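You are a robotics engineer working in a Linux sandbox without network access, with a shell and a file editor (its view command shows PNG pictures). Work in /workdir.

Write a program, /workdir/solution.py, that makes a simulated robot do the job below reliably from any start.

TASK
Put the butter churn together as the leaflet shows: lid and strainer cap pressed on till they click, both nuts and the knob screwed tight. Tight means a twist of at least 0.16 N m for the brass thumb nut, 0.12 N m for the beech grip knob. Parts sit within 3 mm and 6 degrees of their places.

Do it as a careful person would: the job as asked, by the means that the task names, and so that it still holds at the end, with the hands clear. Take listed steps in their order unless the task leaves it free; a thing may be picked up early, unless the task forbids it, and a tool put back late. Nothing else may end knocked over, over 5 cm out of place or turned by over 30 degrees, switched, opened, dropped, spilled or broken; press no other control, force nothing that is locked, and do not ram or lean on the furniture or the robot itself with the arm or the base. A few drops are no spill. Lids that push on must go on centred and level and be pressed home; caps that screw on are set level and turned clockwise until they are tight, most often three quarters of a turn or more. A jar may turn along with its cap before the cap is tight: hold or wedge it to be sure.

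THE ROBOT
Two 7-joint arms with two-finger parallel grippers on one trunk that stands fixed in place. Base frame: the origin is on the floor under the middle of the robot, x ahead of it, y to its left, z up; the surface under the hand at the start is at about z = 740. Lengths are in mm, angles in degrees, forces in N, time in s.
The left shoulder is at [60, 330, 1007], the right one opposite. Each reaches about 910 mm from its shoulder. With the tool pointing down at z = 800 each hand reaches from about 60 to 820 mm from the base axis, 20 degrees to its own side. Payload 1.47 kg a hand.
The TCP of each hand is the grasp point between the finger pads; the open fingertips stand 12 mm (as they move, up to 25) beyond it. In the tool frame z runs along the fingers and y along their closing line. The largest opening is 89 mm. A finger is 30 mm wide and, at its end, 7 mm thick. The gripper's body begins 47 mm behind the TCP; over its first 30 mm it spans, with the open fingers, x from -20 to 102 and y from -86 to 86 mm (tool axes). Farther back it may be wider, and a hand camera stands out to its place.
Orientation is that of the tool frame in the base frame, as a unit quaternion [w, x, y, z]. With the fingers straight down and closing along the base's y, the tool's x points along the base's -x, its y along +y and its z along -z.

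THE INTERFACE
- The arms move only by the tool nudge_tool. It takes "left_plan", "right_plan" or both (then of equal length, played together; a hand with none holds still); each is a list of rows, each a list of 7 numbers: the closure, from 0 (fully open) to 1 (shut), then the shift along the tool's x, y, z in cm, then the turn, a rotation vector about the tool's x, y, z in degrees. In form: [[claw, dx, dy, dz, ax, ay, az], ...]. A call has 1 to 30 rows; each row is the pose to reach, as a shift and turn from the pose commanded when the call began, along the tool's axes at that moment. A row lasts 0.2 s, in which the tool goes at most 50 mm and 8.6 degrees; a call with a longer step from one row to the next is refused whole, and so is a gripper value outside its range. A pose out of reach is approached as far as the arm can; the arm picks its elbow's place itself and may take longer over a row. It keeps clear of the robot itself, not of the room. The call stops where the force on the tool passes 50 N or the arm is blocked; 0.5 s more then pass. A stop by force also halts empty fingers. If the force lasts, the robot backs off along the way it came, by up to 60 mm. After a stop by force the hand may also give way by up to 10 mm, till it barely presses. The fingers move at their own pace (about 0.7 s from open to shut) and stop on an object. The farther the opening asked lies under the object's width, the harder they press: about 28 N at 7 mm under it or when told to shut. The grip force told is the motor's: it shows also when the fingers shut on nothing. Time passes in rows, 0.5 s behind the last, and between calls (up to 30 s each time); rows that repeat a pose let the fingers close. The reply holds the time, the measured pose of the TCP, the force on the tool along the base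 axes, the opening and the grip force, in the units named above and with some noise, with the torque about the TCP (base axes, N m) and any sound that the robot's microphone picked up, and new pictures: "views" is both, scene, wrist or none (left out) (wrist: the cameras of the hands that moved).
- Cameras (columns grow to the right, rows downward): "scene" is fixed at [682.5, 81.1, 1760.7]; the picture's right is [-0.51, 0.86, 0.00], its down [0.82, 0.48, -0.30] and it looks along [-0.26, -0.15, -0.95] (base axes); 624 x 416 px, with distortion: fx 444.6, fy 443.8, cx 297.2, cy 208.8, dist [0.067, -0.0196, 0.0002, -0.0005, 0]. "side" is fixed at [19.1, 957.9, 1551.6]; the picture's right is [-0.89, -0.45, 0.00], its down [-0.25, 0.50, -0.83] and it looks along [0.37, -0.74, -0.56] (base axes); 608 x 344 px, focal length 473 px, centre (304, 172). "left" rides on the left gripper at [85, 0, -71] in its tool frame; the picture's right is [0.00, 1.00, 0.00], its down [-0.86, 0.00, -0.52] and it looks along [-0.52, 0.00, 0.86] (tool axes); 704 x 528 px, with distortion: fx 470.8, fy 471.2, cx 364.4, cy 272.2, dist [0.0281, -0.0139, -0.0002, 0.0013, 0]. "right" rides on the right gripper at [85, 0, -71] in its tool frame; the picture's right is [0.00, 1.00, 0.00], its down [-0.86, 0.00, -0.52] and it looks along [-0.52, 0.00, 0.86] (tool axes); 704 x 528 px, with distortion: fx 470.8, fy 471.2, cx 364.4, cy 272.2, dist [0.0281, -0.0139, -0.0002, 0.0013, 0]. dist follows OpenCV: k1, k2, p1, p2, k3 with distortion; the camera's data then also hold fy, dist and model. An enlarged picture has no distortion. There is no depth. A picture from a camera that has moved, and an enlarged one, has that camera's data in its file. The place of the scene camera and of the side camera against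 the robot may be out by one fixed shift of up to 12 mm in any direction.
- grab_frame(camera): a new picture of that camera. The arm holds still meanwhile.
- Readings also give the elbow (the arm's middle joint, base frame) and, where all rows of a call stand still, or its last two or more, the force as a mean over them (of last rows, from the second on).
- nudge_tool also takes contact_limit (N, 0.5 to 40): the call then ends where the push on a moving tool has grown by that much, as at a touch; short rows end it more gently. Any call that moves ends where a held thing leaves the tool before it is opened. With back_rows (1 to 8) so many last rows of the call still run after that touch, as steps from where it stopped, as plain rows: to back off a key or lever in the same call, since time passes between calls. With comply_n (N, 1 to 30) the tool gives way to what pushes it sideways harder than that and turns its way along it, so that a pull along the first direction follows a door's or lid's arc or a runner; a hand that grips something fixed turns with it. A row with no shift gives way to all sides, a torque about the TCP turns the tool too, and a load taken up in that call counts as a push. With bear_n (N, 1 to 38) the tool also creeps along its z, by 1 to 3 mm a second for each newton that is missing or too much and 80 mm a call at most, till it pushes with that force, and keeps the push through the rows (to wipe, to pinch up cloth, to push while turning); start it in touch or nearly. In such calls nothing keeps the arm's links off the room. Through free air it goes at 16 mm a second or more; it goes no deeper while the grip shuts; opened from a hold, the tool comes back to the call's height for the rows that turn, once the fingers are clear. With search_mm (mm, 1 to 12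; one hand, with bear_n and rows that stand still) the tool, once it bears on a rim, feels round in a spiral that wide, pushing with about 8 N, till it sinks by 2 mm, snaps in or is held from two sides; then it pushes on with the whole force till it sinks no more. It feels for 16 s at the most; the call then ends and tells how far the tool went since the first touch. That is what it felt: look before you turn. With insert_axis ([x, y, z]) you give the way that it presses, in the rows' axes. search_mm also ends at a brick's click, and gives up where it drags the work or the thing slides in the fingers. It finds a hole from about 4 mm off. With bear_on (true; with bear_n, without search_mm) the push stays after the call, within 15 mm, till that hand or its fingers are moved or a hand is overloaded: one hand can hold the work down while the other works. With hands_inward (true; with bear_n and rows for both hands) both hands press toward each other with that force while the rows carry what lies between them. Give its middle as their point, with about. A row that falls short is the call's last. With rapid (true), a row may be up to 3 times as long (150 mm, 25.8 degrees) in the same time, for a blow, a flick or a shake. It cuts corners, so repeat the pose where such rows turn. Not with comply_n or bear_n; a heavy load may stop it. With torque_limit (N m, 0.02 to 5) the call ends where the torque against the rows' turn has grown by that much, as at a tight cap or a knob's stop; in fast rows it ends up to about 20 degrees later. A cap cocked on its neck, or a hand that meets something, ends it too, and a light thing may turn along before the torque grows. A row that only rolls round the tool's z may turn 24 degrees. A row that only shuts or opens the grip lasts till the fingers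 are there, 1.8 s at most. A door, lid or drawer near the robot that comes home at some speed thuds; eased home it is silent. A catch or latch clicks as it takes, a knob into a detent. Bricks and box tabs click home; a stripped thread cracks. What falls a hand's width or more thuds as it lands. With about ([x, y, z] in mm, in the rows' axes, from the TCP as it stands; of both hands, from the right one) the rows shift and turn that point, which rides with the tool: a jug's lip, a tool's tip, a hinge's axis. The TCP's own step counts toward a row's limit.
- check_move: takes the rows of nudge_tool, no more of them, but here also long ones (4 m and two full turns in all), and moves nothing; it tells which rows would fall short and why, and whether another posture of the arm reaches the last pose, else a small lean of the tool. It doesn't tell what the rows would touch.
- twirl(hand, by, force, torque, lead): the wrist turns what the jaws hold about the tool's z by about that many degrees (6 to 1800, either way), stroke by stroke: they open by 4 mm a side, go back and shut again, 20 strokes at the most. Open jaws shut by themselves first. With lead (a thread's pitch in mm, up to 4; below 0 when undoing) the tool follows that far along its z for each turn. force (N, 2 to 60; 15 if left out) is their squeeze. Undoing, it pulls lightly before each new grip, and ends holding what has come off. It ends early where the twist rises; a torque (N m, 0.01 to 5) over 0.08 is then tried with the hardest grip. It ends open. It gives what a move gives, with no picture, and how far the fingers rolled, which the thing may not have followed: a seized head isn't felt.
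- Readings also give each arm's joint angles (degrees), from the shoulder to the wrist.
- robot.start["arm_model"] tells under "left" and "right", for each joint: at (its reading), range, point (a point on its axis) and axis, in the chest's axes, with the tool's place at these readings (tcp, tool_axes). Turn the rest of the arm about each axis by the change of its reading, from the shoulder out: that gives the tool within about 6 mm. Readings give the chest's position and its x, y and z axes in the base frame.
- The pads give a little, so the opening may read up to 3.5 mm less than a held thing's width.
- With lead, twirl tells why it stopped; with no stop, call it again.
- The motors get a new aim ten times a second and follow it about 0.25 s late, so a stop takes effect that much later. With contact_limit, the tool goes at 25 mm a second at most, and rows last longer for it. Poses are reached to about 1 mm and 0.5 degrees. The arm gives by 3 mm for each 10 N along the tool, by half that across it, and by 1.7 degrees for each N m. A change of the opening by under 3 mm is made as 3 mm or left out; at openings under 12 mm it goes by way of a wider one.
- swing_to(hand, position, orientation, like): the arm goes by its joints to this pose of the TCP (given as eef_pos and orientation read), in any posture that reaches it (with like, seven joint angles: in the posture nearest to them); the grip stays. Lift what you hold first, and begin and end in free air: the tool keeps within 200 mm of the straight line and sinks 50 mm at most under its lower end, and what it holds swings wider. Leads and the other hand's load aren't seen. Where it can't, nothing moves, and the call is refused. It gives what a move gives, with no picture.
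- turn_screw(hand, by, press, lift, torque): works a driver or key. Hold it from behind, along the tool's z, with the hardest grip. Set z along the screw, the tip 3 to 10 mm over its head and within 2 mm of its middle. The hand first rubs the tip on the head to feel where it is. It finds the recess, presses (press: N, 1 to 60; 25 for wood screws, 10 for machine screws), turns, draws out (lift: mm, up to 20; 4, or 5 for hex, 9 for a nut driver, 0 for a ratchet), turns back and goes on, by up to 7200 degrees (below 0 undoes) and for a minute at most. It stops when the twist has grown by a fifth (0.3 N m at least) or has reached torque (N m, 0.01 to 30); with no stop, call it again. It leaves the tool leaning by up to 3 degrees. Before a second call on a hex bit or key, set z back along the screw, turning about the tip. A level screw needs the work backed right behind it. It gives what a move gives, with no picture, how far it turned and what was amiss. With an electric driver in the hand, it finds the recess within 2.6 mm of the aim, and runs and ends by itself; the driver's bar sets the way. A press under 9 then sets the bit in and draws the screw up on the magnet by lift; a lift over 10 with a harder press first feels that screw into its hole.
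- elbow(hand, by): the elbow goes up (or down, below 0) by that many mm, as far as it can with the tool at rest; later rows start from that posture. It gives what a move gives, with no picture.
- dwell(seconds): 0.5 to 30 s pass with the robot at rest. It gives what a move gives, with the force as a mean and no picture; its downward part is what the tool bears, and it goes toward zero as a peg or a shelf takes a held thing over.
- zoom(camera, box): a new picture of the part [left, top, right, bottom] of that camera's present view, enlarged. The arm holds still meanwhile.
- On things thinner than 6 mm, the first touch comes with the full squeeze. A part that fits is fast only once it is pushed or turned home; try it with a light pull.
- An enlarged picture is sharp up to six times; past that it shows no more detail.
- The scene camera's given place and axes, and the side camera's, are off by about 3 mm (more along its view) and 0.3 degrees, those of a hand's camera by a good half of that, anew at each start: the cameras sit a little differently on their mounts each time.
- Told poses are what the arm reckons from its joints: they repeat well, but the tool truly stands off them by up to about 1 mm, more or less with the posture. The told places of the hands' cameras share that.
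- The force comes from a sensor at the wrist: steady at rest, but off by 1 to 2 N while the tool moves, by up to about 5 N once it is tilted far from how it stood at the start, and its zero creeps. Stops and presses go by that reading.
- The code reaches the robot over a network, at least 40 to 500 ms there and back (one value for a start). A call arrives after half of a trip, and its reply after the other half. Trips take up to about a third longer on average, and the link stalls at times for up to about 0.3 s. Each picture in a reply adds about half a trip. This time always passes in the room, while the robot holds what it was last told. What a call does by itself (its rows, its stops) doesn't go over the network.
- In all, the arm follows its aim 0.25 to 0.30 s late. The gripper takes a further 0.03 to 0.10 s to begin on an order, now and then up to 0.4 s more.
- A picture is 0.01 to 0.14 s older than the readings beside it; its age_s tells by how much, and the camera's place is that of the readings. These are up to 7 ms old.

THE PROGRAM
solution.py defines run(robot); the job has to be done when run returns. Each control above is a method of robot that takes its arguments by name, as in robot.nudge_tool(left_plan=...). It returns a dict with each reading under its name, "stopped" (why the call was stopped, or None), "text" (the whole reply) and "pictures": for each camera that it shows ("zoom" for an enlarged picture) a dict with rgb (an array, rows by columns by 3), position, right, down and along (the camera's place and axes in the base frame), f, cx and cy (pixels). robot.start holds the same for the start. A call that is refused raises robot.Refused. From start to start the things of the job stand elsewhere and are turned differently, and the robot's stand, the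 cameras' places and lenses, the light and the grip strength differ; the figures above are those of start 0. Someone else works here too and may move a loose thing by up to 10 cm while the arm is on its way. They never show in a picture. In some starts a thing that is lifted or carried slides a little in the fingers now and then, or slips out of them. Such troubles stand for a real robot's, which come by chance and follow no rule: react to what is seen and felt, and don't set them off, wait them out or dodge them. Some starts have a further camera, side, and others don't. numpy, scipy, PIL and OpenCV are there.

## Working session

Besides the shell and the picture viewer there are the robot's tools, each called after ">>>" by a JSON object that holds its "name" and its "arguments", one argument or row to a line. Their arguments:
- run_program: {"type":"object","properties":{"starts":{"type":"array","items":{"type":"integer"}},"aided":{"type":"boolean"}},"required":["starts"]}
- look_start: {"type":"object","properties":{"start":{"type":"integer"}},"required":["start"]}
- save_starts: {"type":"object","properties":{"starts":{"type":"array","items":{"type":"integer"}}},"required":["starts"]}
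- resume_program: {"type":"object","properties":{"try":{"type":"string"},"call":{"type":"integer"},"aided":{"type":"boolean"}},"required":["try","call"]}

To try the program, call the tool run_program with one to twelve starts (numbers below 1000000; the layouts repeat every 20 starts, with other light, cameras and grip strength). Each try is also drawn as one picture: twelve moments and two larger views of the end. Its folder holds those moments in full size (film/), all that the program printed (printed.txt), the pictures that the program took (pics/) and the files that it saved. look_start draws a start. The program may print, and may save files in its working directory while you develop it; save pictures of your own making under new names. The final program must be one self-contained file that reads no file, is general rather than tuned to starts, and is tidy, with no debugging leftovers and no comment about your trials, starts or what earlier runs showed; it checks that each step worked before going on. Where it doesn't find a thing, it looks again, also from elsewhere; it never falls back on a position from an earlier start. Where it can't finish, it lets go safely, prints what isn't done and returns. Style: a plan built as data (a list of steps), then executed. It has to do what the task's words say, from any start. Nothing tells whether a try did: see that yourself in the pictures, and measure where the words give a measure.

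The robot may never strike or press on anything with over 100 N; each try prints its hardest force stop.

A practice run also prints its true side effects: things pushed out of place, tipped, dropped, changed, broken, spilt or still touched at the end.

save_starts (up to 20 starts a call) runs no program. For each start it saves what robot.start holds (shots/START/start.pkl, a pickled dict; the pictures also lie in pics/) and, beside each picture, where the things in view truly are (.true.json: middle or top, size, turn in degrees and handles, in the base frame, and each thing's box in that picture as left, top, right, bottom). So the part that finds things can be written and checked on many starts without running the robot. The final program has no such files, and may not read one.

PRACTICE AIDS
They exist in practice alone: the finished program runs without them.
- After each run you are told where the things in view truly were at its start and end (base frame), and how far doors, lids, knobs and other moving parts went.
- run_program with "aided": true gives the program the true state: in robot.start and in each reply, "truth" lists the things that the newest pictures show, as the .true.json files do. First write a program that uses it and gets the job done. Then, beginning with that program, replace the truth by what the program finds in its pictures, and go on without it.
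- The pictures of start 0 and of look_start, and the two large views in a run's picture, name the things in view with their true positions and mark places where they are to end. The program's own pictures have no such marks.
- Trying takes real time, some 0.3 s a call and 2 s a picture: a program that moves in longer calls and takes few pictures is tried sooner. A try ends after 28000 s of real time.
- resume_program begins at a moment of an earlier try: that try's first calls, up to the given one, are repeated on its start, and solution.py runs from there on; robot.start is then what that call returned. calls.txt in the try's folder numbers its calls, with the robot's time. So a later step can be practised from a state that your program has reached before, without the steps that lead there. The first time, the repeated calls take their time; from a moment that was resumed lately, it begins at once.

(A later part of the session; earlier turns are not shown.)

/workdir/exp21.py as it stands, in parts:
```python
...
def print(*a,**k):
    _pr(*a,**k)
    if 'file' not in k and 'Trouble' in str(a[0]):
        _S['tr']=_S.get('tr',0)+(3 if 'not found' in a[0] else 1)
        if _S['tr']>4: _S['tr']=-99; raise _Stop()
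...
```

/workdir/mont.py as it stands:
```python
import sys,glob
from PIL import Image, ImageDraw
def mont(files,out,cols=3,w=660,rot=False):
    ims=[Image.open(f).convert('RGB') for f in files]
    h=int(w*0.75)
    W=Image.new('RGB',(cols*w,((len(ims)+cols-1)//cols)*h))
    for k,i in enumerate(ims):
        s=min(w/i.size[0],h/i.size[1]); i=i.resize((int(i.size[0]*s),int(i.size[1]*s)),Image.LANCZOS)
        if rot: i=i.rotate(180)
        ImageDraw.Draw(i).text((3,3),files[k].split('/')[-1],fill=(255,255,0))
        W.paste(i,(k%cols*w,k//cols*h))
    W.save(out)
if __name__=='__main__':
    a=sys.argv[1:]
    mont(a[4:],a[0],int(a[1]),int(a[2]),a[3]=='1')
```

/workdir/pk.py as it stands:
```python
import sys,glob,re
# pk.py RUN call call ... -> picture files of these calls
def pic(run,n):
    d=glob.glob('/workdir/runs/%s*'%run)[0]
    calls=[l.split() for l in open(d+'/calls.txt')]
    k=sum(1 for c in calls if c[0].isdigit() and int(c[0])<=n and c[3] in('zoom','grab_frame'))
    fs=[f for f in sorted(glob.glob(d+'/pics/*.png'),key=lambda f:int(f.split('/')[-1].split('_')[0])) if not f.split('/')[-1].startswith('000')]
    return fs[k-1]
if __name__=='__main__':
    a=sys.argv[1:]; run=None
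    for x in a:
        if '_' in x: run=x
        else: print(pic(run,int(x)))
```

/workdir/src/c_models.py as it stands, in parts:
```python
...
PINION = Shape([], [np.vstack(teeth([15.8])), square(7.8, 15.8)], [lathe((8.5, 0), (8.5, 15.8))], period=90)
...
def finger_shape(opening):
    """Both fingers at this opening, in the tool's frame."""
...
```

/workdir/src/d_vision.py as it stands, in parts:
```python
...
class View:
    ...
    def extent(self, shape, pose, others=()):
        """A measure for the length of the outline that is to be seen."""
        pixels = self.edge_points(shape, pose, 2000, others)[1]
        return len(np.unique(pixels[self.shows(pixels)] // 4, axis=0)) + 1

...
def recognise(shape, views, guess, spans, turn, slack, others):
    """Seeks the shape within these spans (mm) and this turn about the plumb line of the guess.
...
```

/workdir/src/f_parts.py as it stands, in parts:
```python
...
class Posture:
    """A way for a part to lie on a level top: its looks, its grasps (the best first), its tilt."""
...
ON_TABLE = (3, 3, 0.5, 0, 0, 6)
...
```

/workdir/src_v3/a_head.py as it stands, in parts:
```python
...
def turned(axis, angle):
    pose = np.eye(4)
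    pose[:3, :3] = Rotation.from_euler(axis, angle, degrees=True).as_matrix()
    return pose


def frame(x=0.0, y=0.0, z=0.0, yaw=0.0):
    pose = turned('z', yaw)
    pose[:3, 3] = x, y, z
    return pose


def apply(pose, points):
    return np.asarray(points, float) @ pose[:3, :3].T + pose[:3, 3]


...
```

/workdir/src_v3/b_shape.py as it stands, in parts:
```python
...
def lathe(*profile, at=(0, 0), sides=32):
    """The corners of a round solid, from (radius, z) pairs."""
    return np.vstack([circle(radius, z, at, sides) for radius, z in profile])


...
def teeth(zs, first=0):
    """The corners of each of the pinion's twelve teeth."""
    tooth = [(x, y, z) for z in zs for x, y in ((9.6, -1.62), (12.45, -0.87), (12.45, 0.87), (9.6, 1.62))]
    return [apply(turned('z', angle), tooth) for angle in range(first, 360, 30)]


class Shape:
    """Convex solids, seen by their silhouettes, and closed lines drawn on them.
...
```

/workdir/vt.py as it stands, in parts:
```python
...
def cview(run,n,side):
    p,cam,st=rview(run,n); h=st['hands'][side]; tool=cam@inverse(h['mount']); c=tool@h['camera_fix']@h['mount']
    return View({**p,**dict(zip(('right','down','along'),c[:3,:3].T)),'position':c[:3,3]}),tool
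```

```bash
cd /workdir; ./lr 043_start9 524 684 230 | grep -v "found \(lid\|block\|strainer\)\|none " | cut -c1-175 | head -50
```

```text
 524 1068 INJECT knob lean 60 low 847 [586.4 319.4 902.7 151.9 0.2] TRUE [710. 316. 733. -141. 81.]
 524 1068 PRINT Trouble: the knob slipped out of the fingers.
 539 1091 MISS knob 0.04 [488.5 35.3 894.9 -90.4 0.1] TRUE [710. 316. 733. -141. 81.]
 540 1091 found knob 0.11 0.78 [731.7 320.5 748.7 -169.3 80. ] TRUE [710. 316. 733. -141. 81.]
 540 1091 STEP put_on ('knob',)
 543 1108 choose knob tilt 80 [-2.9, -2.9, 17.0] [703.4 324. 766.1 280.7 -25. ]
 546 1116 found knob 0.13 0.77 [735.6 322.3 749.2 -170.5 80. ] TRUE [710. 316. 733. -141. 81.]
 546 1116 choose knob tilt 80 [-1.3, -1.3, 17.6] [707.4 326.5 766.6 279.5 -25. ]
 551 1129 free_spot [620. 328.9 766.6 270. -24.8]
 557 1143 choose knob tilt 0 [18.0] [620.1 319.6 795.6 150.]
 562 1155 found knob 0.25 0.79 [648.3 318.3 749. -178.8 80. ] TRUE [621. 318. 733. -154. 81.]
 562 1155 choose knob tilt 80 [18.0] [598.8 317.3 770.1 1.2 -25. ]
 570 1178 free_spot [619.9 332.1 792. 90. 54.8]
 576 1195 choose knob tilt 0 [18.0] [620.7 320.2 795.6 120.]
 581 1205 found knob 0.86 0.22 [621. 319.4 740.6] TRUE [621. 319. 740. -85.]
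 581 1205 choose knob tilt 0 [18.0] [621. 319.4 796.2 120.]
 584 1211 sight knob 0.80 [621.2 319.2 741.1 0.4] TRUE [621. 319. 740. -85.]
 590 1226 grip knob 0.83 d [-0.1 0. -0.1] [-0.1] at [0.4 0. 24.5] w 29.5 F 27.9 [488.8 35.4 944.7 149.5 0.4] TRUE [489. 34. 943. 64. 1.]
 591 1226 sight lid 0.93 [478.1 2.9 871. -90.3] TRUE [478. 2.5 870. -90.]
 595 1234 grip knob 0.76 d [-0.1 0.1 -0. ] [-0.4 1.4] at [0.4 0. 24.5] w 29.5 F 27.7 [489.9 37. 899.4 149.5 1.4] TRUE [490. 35. 898. 64. 1.]
 596 1252 left ['bear_n', 'search_mm', 'insert_axis'] [] [484.8 43.4 949.6 271.2 0.4] F [2.3 5.7 7.2] w 29.5 J [34. 9. 0. 109. -0. 62. 126.]
 597 1255 lower_onto ('knob', False, 'off', ([-10.5, 4.1, 30.4]), ([480.3, 40.5, 972.8, 270.7, 0.1]), ([-0.9, 0.1, -14.7]))
 599 1257 grip knob 0.30 d [-0.1 0.1 2.2] [-0. -0.1] at [0.4 0. 24.5] w 29.5 F 27.5 [491.3 37.7 945.5 149.8 0.5] TRUE [492. 43. 941. 61. 37.]
 599 1257 PRINT Trouble: the knob cannot be made out in the fingers.
 653 1341 left [] ['heard: thud, thud, thud, thud'] [331.2 340.7 1129.1 29.9 -0.1] F [-0.6 0.6 0.1] w 29.5 J [31. -42. -19. 123. -13. 97. -135.]
 684 1376 PRINT Trouble: the lid is not found.
 684 1376 GIVEUP ('knob',)
 684 1376 free_spot [620. 320.4 795.5 90. 0.1]
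```

```bash
cd /workdir; for d in runs/03[0-9]_* runs/04*; do r=$(basename $d); [ -f $d/log.txt ] && ./lg $r 300 | grep -A2 "search_mm" | grep -E "lower_onto" | sed "s/^/$r /" | cut -c1-110; done | tail -40
```

```text
031_start0  147 238 lower_onto ('pinion', True, 'off', ([1.3, 0.3, -2.4]), ([532.4, 15.5, 921.1, -58.5, 2.8]),
031_start101  125 173 lower_onto ('washer', True, 'off', ([0.6, -0.7, 0. ]), ([523.6, 24.4, 916.1, -94. , -14.
033_start0  123 184 lower_onto ('washer', True, 'off', ([-0.5, 0.3, -1.6]), ([531. , 8.6, 915.9, -94.3, 16. ])
033_start104  311 515 lower_onto ('second nut', False, 'off', ([-7.3, 0.8, 24.9]), ([496.2, -37.7, 999.8, -227
034_start105  535 884 lower_onto ('knob', True, 'off', ([0.3, 1.6, 6.1]), ([473. , 70.3, 948.8, 269.6, 0.1]), 
034_start107  211 326 lower_onto ('bearing bar', False, 'off', ([2.6, 0.1, 40.8]), ([511.8, -27.1, 1013.5, -18
034_start107  420 736 lower_onto ('strainer cap', True, 'off', ([0.2, -0.1, 1.7]), ([481.1, 41.1, 920. , 279.6
034_start107  460 794 lower_onto ('knob', True, 'off', ([0.2, 0.2, 6.4]), ([530.5, 57.9, 950.3, 264.4, -0.3]),
034_start109  454 832 lower_onto ('strainer cap', True, 'off', ([0.5, -0.8, 1.8]), ([446.2, 17.8, 921.3, 300.4
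034_start109  489 892 lower_onto ('knob', True, 'off', ([-0.8, 1. , 5.3]), ([492.6, 39.7, 947.6, 265.9, 0.5]),
035_start108  356 613 lower_onto ('second nut', True, 'off', ([1.7, 0.1, 3.5]), ([499.4, -19.6, 986.1, -228.2,
035_start108  519 901 lower_onto ('knob', True, 'off', ([0.3, 0.3, 5.7]), ([491.2, 67.2, 947.6, 270. , -0.2]),
035_start113  572 1053 lower_onto ('knob', True, 'off', ([0.2, 1.8, 6.2]), ([482.2, 37.1, 947.8, 274.8, -0.2])
035_start115  479 1021 lower_onto ('knob', True, 'off', ([-1.6, -1.8, 5.2]), ([497.3, 67.5, 948.3, 263.3, 0.1]
042_start130  165 424 lower_onto ('washer', True, 'off', ([1.6, -0.2, 7.2]), ([491.3, 27.5, 922.3, -153.8, 0.1
042_start130  506 1163 lower_onto ('strainer cap', True, 'off', ([0.5, -1. , 1. ]), ([456.6, 40.9, 920.9, 298.
042_start130  548 1240 lower_onto ('knob', True, 'off', ([0.5, 1.3, 5.9]), ([505.3, 62.1, 949.8, 268.4, -0.1])
042_start132  472 1098 lower_onto ('strainer cap', True, 'off', ([0.2, 1. , 0.5]), ([462. , 6.5, 918.5, 295.4,
043_start12  441 724 lower_onto ('strainer cap', True, 'off', ([0.3, 0. , 1.3]), ([457.7, 2.2, 919.2, 268.8, -
043_start8  572 1085 lower_onto ('second nut', False, 'off', ([-0.1, -3. , 30.1]), ([503.7, -22.7, 1013.3, -17
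043_start8  773 1462 lower_onto ('strainer cap', True, 'off', ([0.3, -0.5, 1.4]), ([445.4, 46.2, 920.3, 297.2,
043_start9  597 1255 lower_onto ('knob', False, 'off', ([-10.5, 4.1, 30.4]), ([480.3, 40.5, 972.8, 270.7, 0.1]
```

```bash
cd /workdir; ./lg 043_start10 300 | awk '$1>=122 && $1<=393' | grep -E "choose|PRINT|free_spot|(found|none) (washer|pinion)|contact_limit|SLIP" | sed 's/ 0\. \]/]/g; s/ 0\.\]/]/g; s/ F \[.*//' | cut -c1-150 | head -60
```

```text
 122 188 PRINT Trouble: the washer slipped out of the fingers.
 137 206 found pinion 0.78 [474.3 -120.5 740. 2.1] TRUE [474. -122. 740. -88.]
 141 206 none washer 0.18 0.36 [621.2 -247.8 754.6 78.] 
 142 206 found washer 0.72 0.50 [598.3 -210.2 739.9 -0.] TRUE [598. -212. 740. -148.]
 142 206 choose washer tilt 0 [-3.9, -3.9, -5.3, -5.7] [598.3 -210.2 762.3 -90.]
 145 222 found washer 0.74 0.46 [598.5 -211.3 739.6 0.2] TRUE [598. -212. 740. -148.]
 145 222 choose washer tilt 0 [-4.4, -4.4, -5.3, -5.5] [598.5 -211.3 762.1 -89.8]
 147 227 right ['contact_limit'] touch[] [599.8 -211.2 770.7 -89.9 -0.1]
 147 227 PRINT Trouble: something is in the way of the right hand.
 161 241 found washer 0.74 0.49 [598.8 -210.1 739.5 0.1] TRUE [598. -212. 740. -148.]
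 162 241 found pinion 0.79 [474.5 -120.3 740. 1.9] TRUE [474. -122. 740. -88.]
 164 241 choose washer tilt 0 [-3.8, -3.8, -5.7, -5.7] [598.8 -210.1 762. -89.9]
 167 250 found washer 0.75 0.45 [598.6 -211.4 739.3] TRUE [598. -212. 740. -148.]
 167 250 choose washer tilt 0 [-4.7, -4.7, -5.2, -5.9] [598.6 -211.4 761.8 -90.]
 169 254 right ['contact_limit'] touch[] [599.4 -211.7 770.8 -89.7]
 169 254 PRINT Trouble: something is in the way of the right hand.
 183 268 found washer 0.74 0.52 [598.7 -210.4 739.2 0.1] TRUE [598. -212. 740. -148.]
 184 268 found pinion 0.78 [474.2 -120.5 740. 1.9] TRUE [474. -122. 740. -88.]
 186 268 choose washer tilt 0 [-3.9, -3.9, -6.1, -6.1] [598.7 -210.4 761.7 -89.9]
 189 278 found washer 0.76 0.46 [598.6 -211.7 739. -0.1] TRUE [598. -212. 740. -148.]
 189 278 choose washer tilt 0 [-5.0, -5.1, -5.3, -6.2] None
 189 278 PRINT Trouble: there is no room to take the washer.
 203 294 found washer 0.75 0.51 [599.2 -210.3 738.9 0.2] TRUE [598. -212. 740. -148.]
 204 294 found pinion 0.78 [474.6 -120.4 740. 1.9] TRUE [474. -122. 740. -88.]
 206 294 choose washer tilt 0 [-4.0, -4.0, -6.0, -5.2] [599.2 -210.3 761.4 -89.8]
 209 304 found washer 0.77 0.47 [598.5 -211.7 738.8 0.3] TRUE [598. -212. 740. -148.]
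 209 304 choose washer tilt 0 [-4.6, -4.6, -6.0, -6.0] [598.5 -211.7 761.3 -89.7]
 211 308 right ['contact_limit'] touch[] [599.2 -212. 770.7 -89.8 -0. ]
 211 308 PRINT Trouble: something is in the way of the right hand.
 220 322 choose pinion tilt 0 [18.0] [474.6 -120.4 768.9 -268.1]
 223 329 choose pinion tilt 0 [18.0] [475. -122.1 769.2 -267.8]
 233 344 PRINT Trouble: the pinion slipped out of the fingers.
 251 362 found pinion 0.23 0.54 [439.8 -119. 752.5 163.2 90. ] TRUE [432. -118. 738. 72. 90.]
 251 362 choose pinion tilt 90 [15.9] [442.3 -119.7 770.2 -196.8 -25. ]
 255 383 none pinion 0.48 0.49 [432.2 -116.7 740. 163.2] 
 269 396 found pinion 0.24 0.52 [439.9 -119.4 752.4 163. 90. ] TRUE [432. -118. 738. 72. 90.]
 269 396 choose pinion tilt 90 [16.2] [442.4 -120.2 770.2 -197. -25. ]
 273 417 found pinion 0.49 0.51 [440.7 -120.6 752.4 158.1 90. ] TRUE [432. -118. 738. 72. 90.]
 273 417 choose pinion tilt 90 [14.5] [443.2 -121.6 770.1 -201.9 -25. ]
 278 426 SLIP pinion [443.3 -121.4 950.4 -201.9 -24.8] nudge_tool
 278 426 PRINT Trouble: the pinion slipped out of the fingers.
 296 443 found pinion 0.25 0.59 [433.1 -113.7 752.5 154.6 90. ] TRUE [426. -112. 735. 64. 90.]
 296 443 choose pinion tilt 90 [13.9] [435.5 -114.8 770.2 -205.4 -25. ]
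 300 464 found pinion 0.50 0.50 [436.5 -116.4 740. 112.] TRUE [426. -112. 735. 64. 90.]
 300 464 choose pinion tilt 0 [18.0] [436.5 -116.4 768.9 -278.]
 305 476 right ['contact_limit'] touch[] [436.5 -116.5 784.2 -278.1 0.1]
 305 476 PRINT Trouble: something is in the way of the right hand.
 320 495 found pinion 0.23 0.58 [436.7 -113.7 752.4 156.2 90. ] TRUE [430. -112. 735. 65. 90.]
 322 495 choose pinion tilt 90 [13.3] [439.1 -114.7 770.2 -203.8 -25. ]
 326 509 found pinion 0.51 0.42 [440.6 -116.2 739.9 110.2] TRUE [430. -112. 735. 65. 90.]
 326 509 choose pinion tilt 0 [18.0] [440.6 -116.2 768.9 -279.8]
 331 521 right ['contact_limit'] touch[] [439.3 -116.2 783.4 -279.5 0.3]
 331 521 PRINT Trouble: something is in the way of the right hand.
 346 540 found pinion 0.19 0.59 [425.5 -106.9 752.4 -24.7 90. ] TRUE [433. -112. 735. 66. 90.]
 348 540 choose pinion tilt 90 [13.7] [442.3 -114.6 770.2 -204.7 -25. ]
 352 554 none pinion 0.49 0.41 [432.7 -110.2 739.9 -24.7] 
 366 567 found pinion 0.23 0.57 [425.7 -107.2 752.5 -23.8 90. ] TRUE [433. -112. 735. 66. 90.]
 366 567 choose pinion tilt 90 [13.3] [442.5 -114.7 770.2 -203.8 -25. ]
 370 588 none pinion 0.26 0.41 [432.9 -110.4 740. -23.8] 
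 384 602 found pinion 0.20 0.58 [439.8 -113.4 752.5 157.4 90. ] TRUE [433. -112. 735. 66. 90.]
```

```bash
cd /workdir; ./lg 043_start10 300 | awk '$1>=495 && $1<=600' | grep -E "choose|PRINT|free_spot|(found|none) first|SLIP" | sed 's/ 0\. \]/]/g; s/ 0\.\]/]/g; s/ F \[.*//' | cut -c1-130 | head -10;  ./lg 043_start10 300 | awk '$1>=718 && $1<=900' | grep -E "choose|PRINT|free_spot|(found|none) strainer|contact_limit|SLIP" | sed 's/ 0\. \]/]/g; s/ 0\.\]/]/g; s/ F \[.*w / w /; s/ J .*//' | cut -c1-130 | head -26; ./lg 043_start12 300 | awk '$1>=187 && $1<=210' | grep -E "choose|(found|none) pinion" | cut -c1-130;  ./lg 043_start11 300 | awk '$1>=69 && $1<=110' | grep -E "choose|(found|none) (lid|jar)|PRINT" | cut -c1-130
```

```text
 495 801 PRINT Trouble: the first nut slipped out of the fingers.
 509 816 found first nut 0.52 0.37 0.31 [606.1 -205.1 740.1 -0.1] TRUE [589. -209. 740. 21. 180.]
 509 816 choose first nut tilt 0 [6.2] [606.1 -194.6 772.7 -90.1 -25. ]
 512 834 none first nut 0.22 0.45 0.36 [606.1 -205.1 740.1 -0.1] 
 522 844 found first nut 0.53 0.37 0.28 [606.1 -205.2 740.1 -0.1] TRUE [589. -209. 740. 21. 180.]
 522 844 choose first nut tilt 0 [6.2] [606.1 -194.7 772.7 -90.1 -25. ]
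 525 861 none first nut 0.21 0.45 0.36 [606.1 -205.2 740.1 -0.1] 
 535 870 found first nut 0.54 0.37 0.31 [605.8 -204.9 740.1 -0.2] TRUE [589. -209. 740. 21. 180.]
 535 870 choose first nut tilt 0 [6.3] [605.8 -194.3 772.6 -90.2 -25. ]
 538 888 none first nut 0.21 0.47 0.32 [605.8 -204.9 740.1 -0.2] 
 718 1227 PRINT Trouble: the strainer cap slipped out of the fingers.
 731 1239 found strainer cap 0.34 0.26 0.73 [491.7 365.5 753.4 158.8 97. ] TRUE [498. 364. 736. -114. 97.]
 731 1239 choose strainer cap tilt 97 [-3.9, 18.0] [489. 366.5 770.4 158.8 25. ]
 735 1259 found strainer cap 0.26 0.20 0.69 [491.4 366.6 753.4 158. 97. ] TRUE [498. 364. 736. -114. 97.]
 735 1259 choose strainer cap tilt 97 [-3.4, 18.0] [488.7 367.7 770.3 158. 25. ]
 740 1269 free_spot [500. 390.6 769.6 90. 24.8]
 743 1278 left ['contact_limit'] touch[] [500.4 390.3 769.5 90. 25. ] w 22.8
 750 1290 choose strainer cap tilt 0 [18.0] [500.3 379.7 771. 150.]
 753 1294 found strainer cap 0.23 0.18 0.72 [498.5 386.8 753.1 91.3 97. ] TRUE [497. 379. 735. 178. 97.]
 753 1294 choose strainer cap tilt 97 [-5.9, 18.0] [498.7 379.1 766.5 91.3 -0. ]
 761 1312 free_spot [500. 379.9 766.8 90.]
 763 1318 left ['contact_limit'] touch[] [500.1 380.1 766.7 90. -0.2] w 22.8
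 766 1322 choose strainer cap tilt 0 [18.0] [500.1 380.3 771. 150.]
 771 1331 found strainer cap 0.24 0.18 0.77 [500.8 387.5 753. 90. 97. ] TRUE [499. 380. 735. 177. 97.]
 771 1331 choose strainer cap tilt 97 [-6.2, 18.0] [500.8 379.9 766.4 90. -0. ]
 779 1349 free_spot [499.9 379.2 766.5 90. -0.2]
 781 1355 left ['contact_limit'] touch[] [500.5 378.7 766.3 89.9 -0.2] w 22.8
 784 1360 choose strainer cap tilt 0 [18.0] [500.6 379.6 771. 150.]
 789 1368 found strainer cap 0.23 0.19 0.74 [500.9 387.4 753.1 89.8 97. ] TRUE [500. 380. 735. 177. 97.]
 789 1368 choose strainer cap tilt 97 [-5.9, 18.0] [500.9 379.7 766.5 89.8 -0. ]
 797 1386 free_spot [500. 379.8 767.1 90. -0.2]
 799 1392 left ['contact_limit'] touch[] [500.3 379.4 766.8 90.2 -0.1] w 22.8
 802 1396 choose strainer cap tilt 0 [18.0] [500.3 379.6 771. 150.]
 807 1405 found strainer cap 0.24 0.20 0.73 [501. 387.2 753.1 90.2 97. ] TRUE [499. 380. 735. 177. 97.]
 807 1405 choose strainer cap tilt 97 [-6.0, 18.0] [501. 379.5 766.5 90.2 -0. ]
 815 1423 free_spot [500. 379.7 766.7 90. -0. ]
 205 339 found pinion 0.20 0.72 [419.6 -50.5 752.5 54.5 90. ] TRUE [426. -45. 735. 144. 90.]
 205 339 choose pinion tilt 90 [-5.3, -5.3, -8.4] None
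 69 118 PRINT Trouble: the lid slipped out of the fingers.
 78 132 found jar 0.44 [528.7 46.3 740.4 1.3 0. ] TRUE [527. 48. 740. -113. 0.]
 83 132 none lid 0.13 0.15 [836.1 520.2 740.1 31.3 0. ] 
 84 132 none lid 0.10 0.14 [819.6 541. 740. 58.7 0. ] 
 85 132 none lid 0.13 0.19 [635.5 -59.3 740. -33.6 0. ] 
 86 132 none lid 0.13 0.22 [649.2 59.7 740. 0.2 0. ] 
 87 132 none lid 0.13 0.14 [431.6 207.6 766.5 -113.7 0. ] 
 88 132 none lid 0.15 0.30 [641.6 43.8 740.1 -26.9 0. ] 
 94 152 none lid 0.14 0.17 [661.8 -20.8 740. -92.6 0. ] 
 95 152 none lid 0.15 0.17 [653.5 -9. 740. 59.7 0. ] 
 96 152 none lid 0.10 0.16 [274.2 489.6 740. 148.4 0. ] 
 97 152 none lid 0.15 0.11 [648. 10. 740. 120.3 0. ] 
 98 152 none lid 0.13 0.18 [274. 464.9 740. 149.8 0. ] 
 99 152 none lid 0.11 0.25 [455.5 213.5 766.6 -179.4 0. ] 
 104 168 none lid 0.11 0.16 [265.8 384.8 740. 153.9 0. ] 
 105 168 none lid 0.08 0.17 [269.9 270.5 740. 178.1 0. ] 
 106 168 none lid 0.09 0.14 [264.5 519.5 740. 117.6 0. ] 
 107 168 none lid 0.06 0.12 [457.9 212. 766.5 -114.4 0. ] 
 108 168 none lid 0.10 0.14 [264.8 494.4 740. 150.3 0. ] 
 109 168 none lid 0.14 0.13 [394.8 563.4 740. 90.5 0. ] 
```

```bash
cd /workdir; python3 mont.py /tmp/m.png 3 500 0 $(python3 pk.py 043_start10 145 273 509 512 043_start12 205 043_start11 88) 2>&1 | tail -1; grep -h "red churn lid" runs/043_start11/*.txt | head -3 | cut -c1-100; python3 - <<'EOF'
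import glob,json
print(sorted(glob.glob('/workdir/runs/043_start11/pics/*'))[:6])
EOF
```

```text
['/workdir/runs/043_start11/pics/000_left.json', '/workdir/runs/043_start11/pics/000_left.png', '/workdir/runs/043_start11/pics/000_right.json', '/workdir/runs/043_start11/pics/000_right.png', '/workdir/runs/043_start11/pics/000_scene.json', '/workdir/runs/043_start11/pics/000_scene.png']
```

View /tmp/m.png

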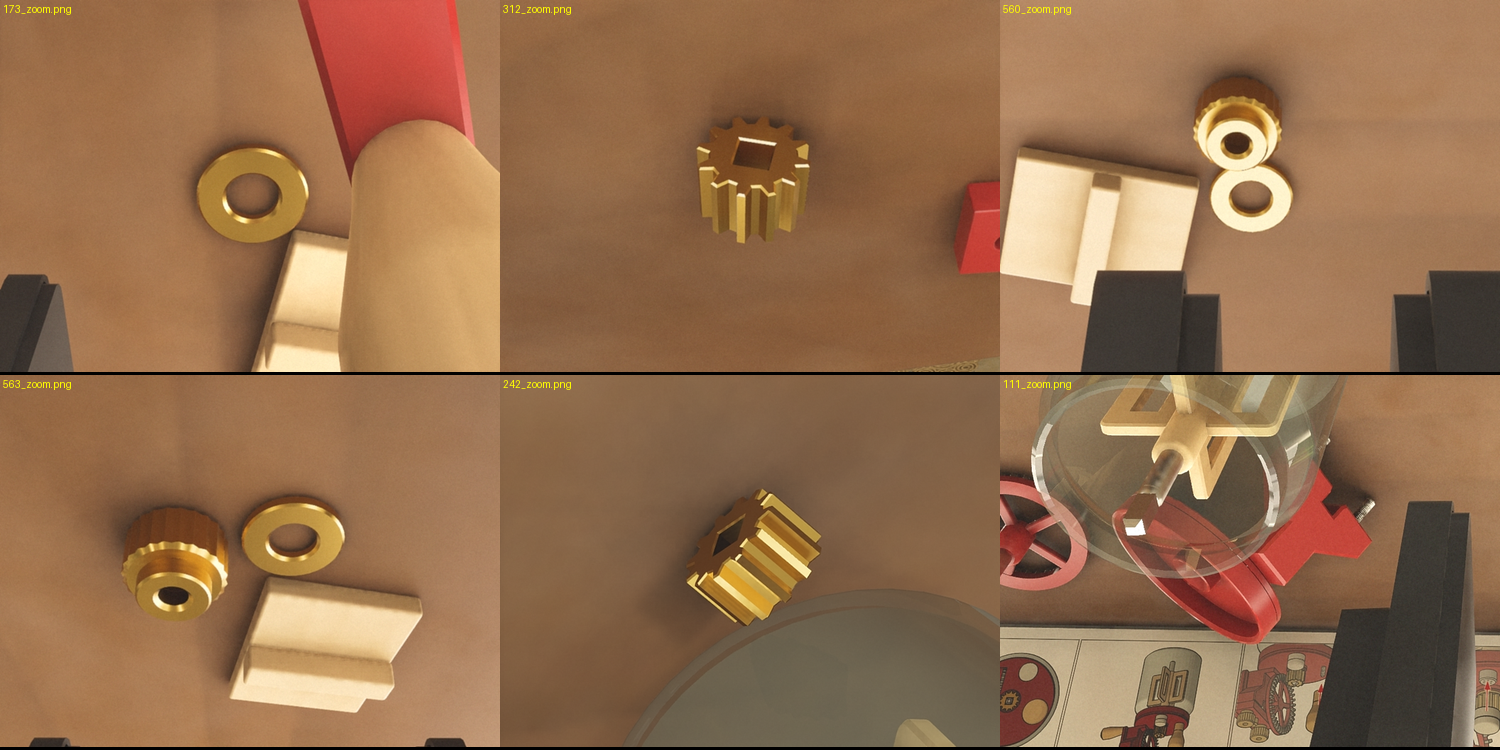

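```bash
cd /workdir; cat > /tmp/t6.py <<'EOF'
__name__='x'; exec(open('t2.py').read())
cases=[('043_start10',251,(432,-117),163),('043_start10',255,(432,-117),163),('043_start10',273,(432,-117),163),('043_start10',300,(426,-111),154),('043_start10',326,(430,-111),155),('043_start10',352,(433,-111),156),('043_start10',370,(433,-111),156),('043_start12',205,(424,-44),54),('043_start8',196,(436,-72),0),('043_start8',200,(436,-72),0)]
for run,c,xy,yaw in cases:
    v,tool=cview(run,c,'right'); out=[]
    for ph in range(0,30,5):
        sh=Shape([t for t in [apply(turned('z',ph),t) for t in teeth([0,15.8])]],cores=[lathe((9.9,0),(9.9,15.8))])
        P=Posture(sh,(),90); fits=recognise(sh,[v],frame(*xy,740,yaw)@P.pose,(5,5,0),180 if 'start8' in run else 20,ON_TABLE,[(finger_shape(50),tool)])
        out.append(max(f[1] for f in fits))
    up=max(f[1] for f in recognise(PINION,[v],frame(*xy,740),(10,10,0),180,ON_TABLE,[]))
    print(run,c,np.array(out),'upright %.2f'%up, v.extent(sh,frame(*xy,740,yaw)@P.pose),v.extent(PINION,frame(*xy,740)))
EOF
python3 /tmp/t6.py
```

```text
043_start10 251 [0.53 0.63 0.68 0.64 0.53 0.47] upright 0.23 267 271
043_start10 255 [0.28 0.38 0.57 0.56 0.4  0.3 ] upright 0.42 234 236
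043_start10 273 [0.27 0.39 0.57 0.56 0.39 0.3 ] upright 0.30 236 230
043_start10 300 [0.3  0.4  0.59 0.56 0.41 0.31] upright 0.50 230 238
043_start10 326 [0.26 0.32 0.46 0.69 0.49 0.35] upright 0.50 232 239
043_start10 352 [0.26 0.33 0.48 0.72 0.48 0.33] upright 0.49 239 238
043_start10 370 [0.26 0.32 0.46 0.7  0.49 0.34] upright 0.49 236 239
043_start12 205 [0.52 0.79 0.62 0.55 0.43 0.39] upright 0.19 295 272
043_start8 196 [0.25 0.22 0.27 0.31 0.3  0.28] upright 0.83 242 264
043_start8 200 [0.33 0.36 0.19 0.31 0.2  0.36] upright 0.86 224 232
```

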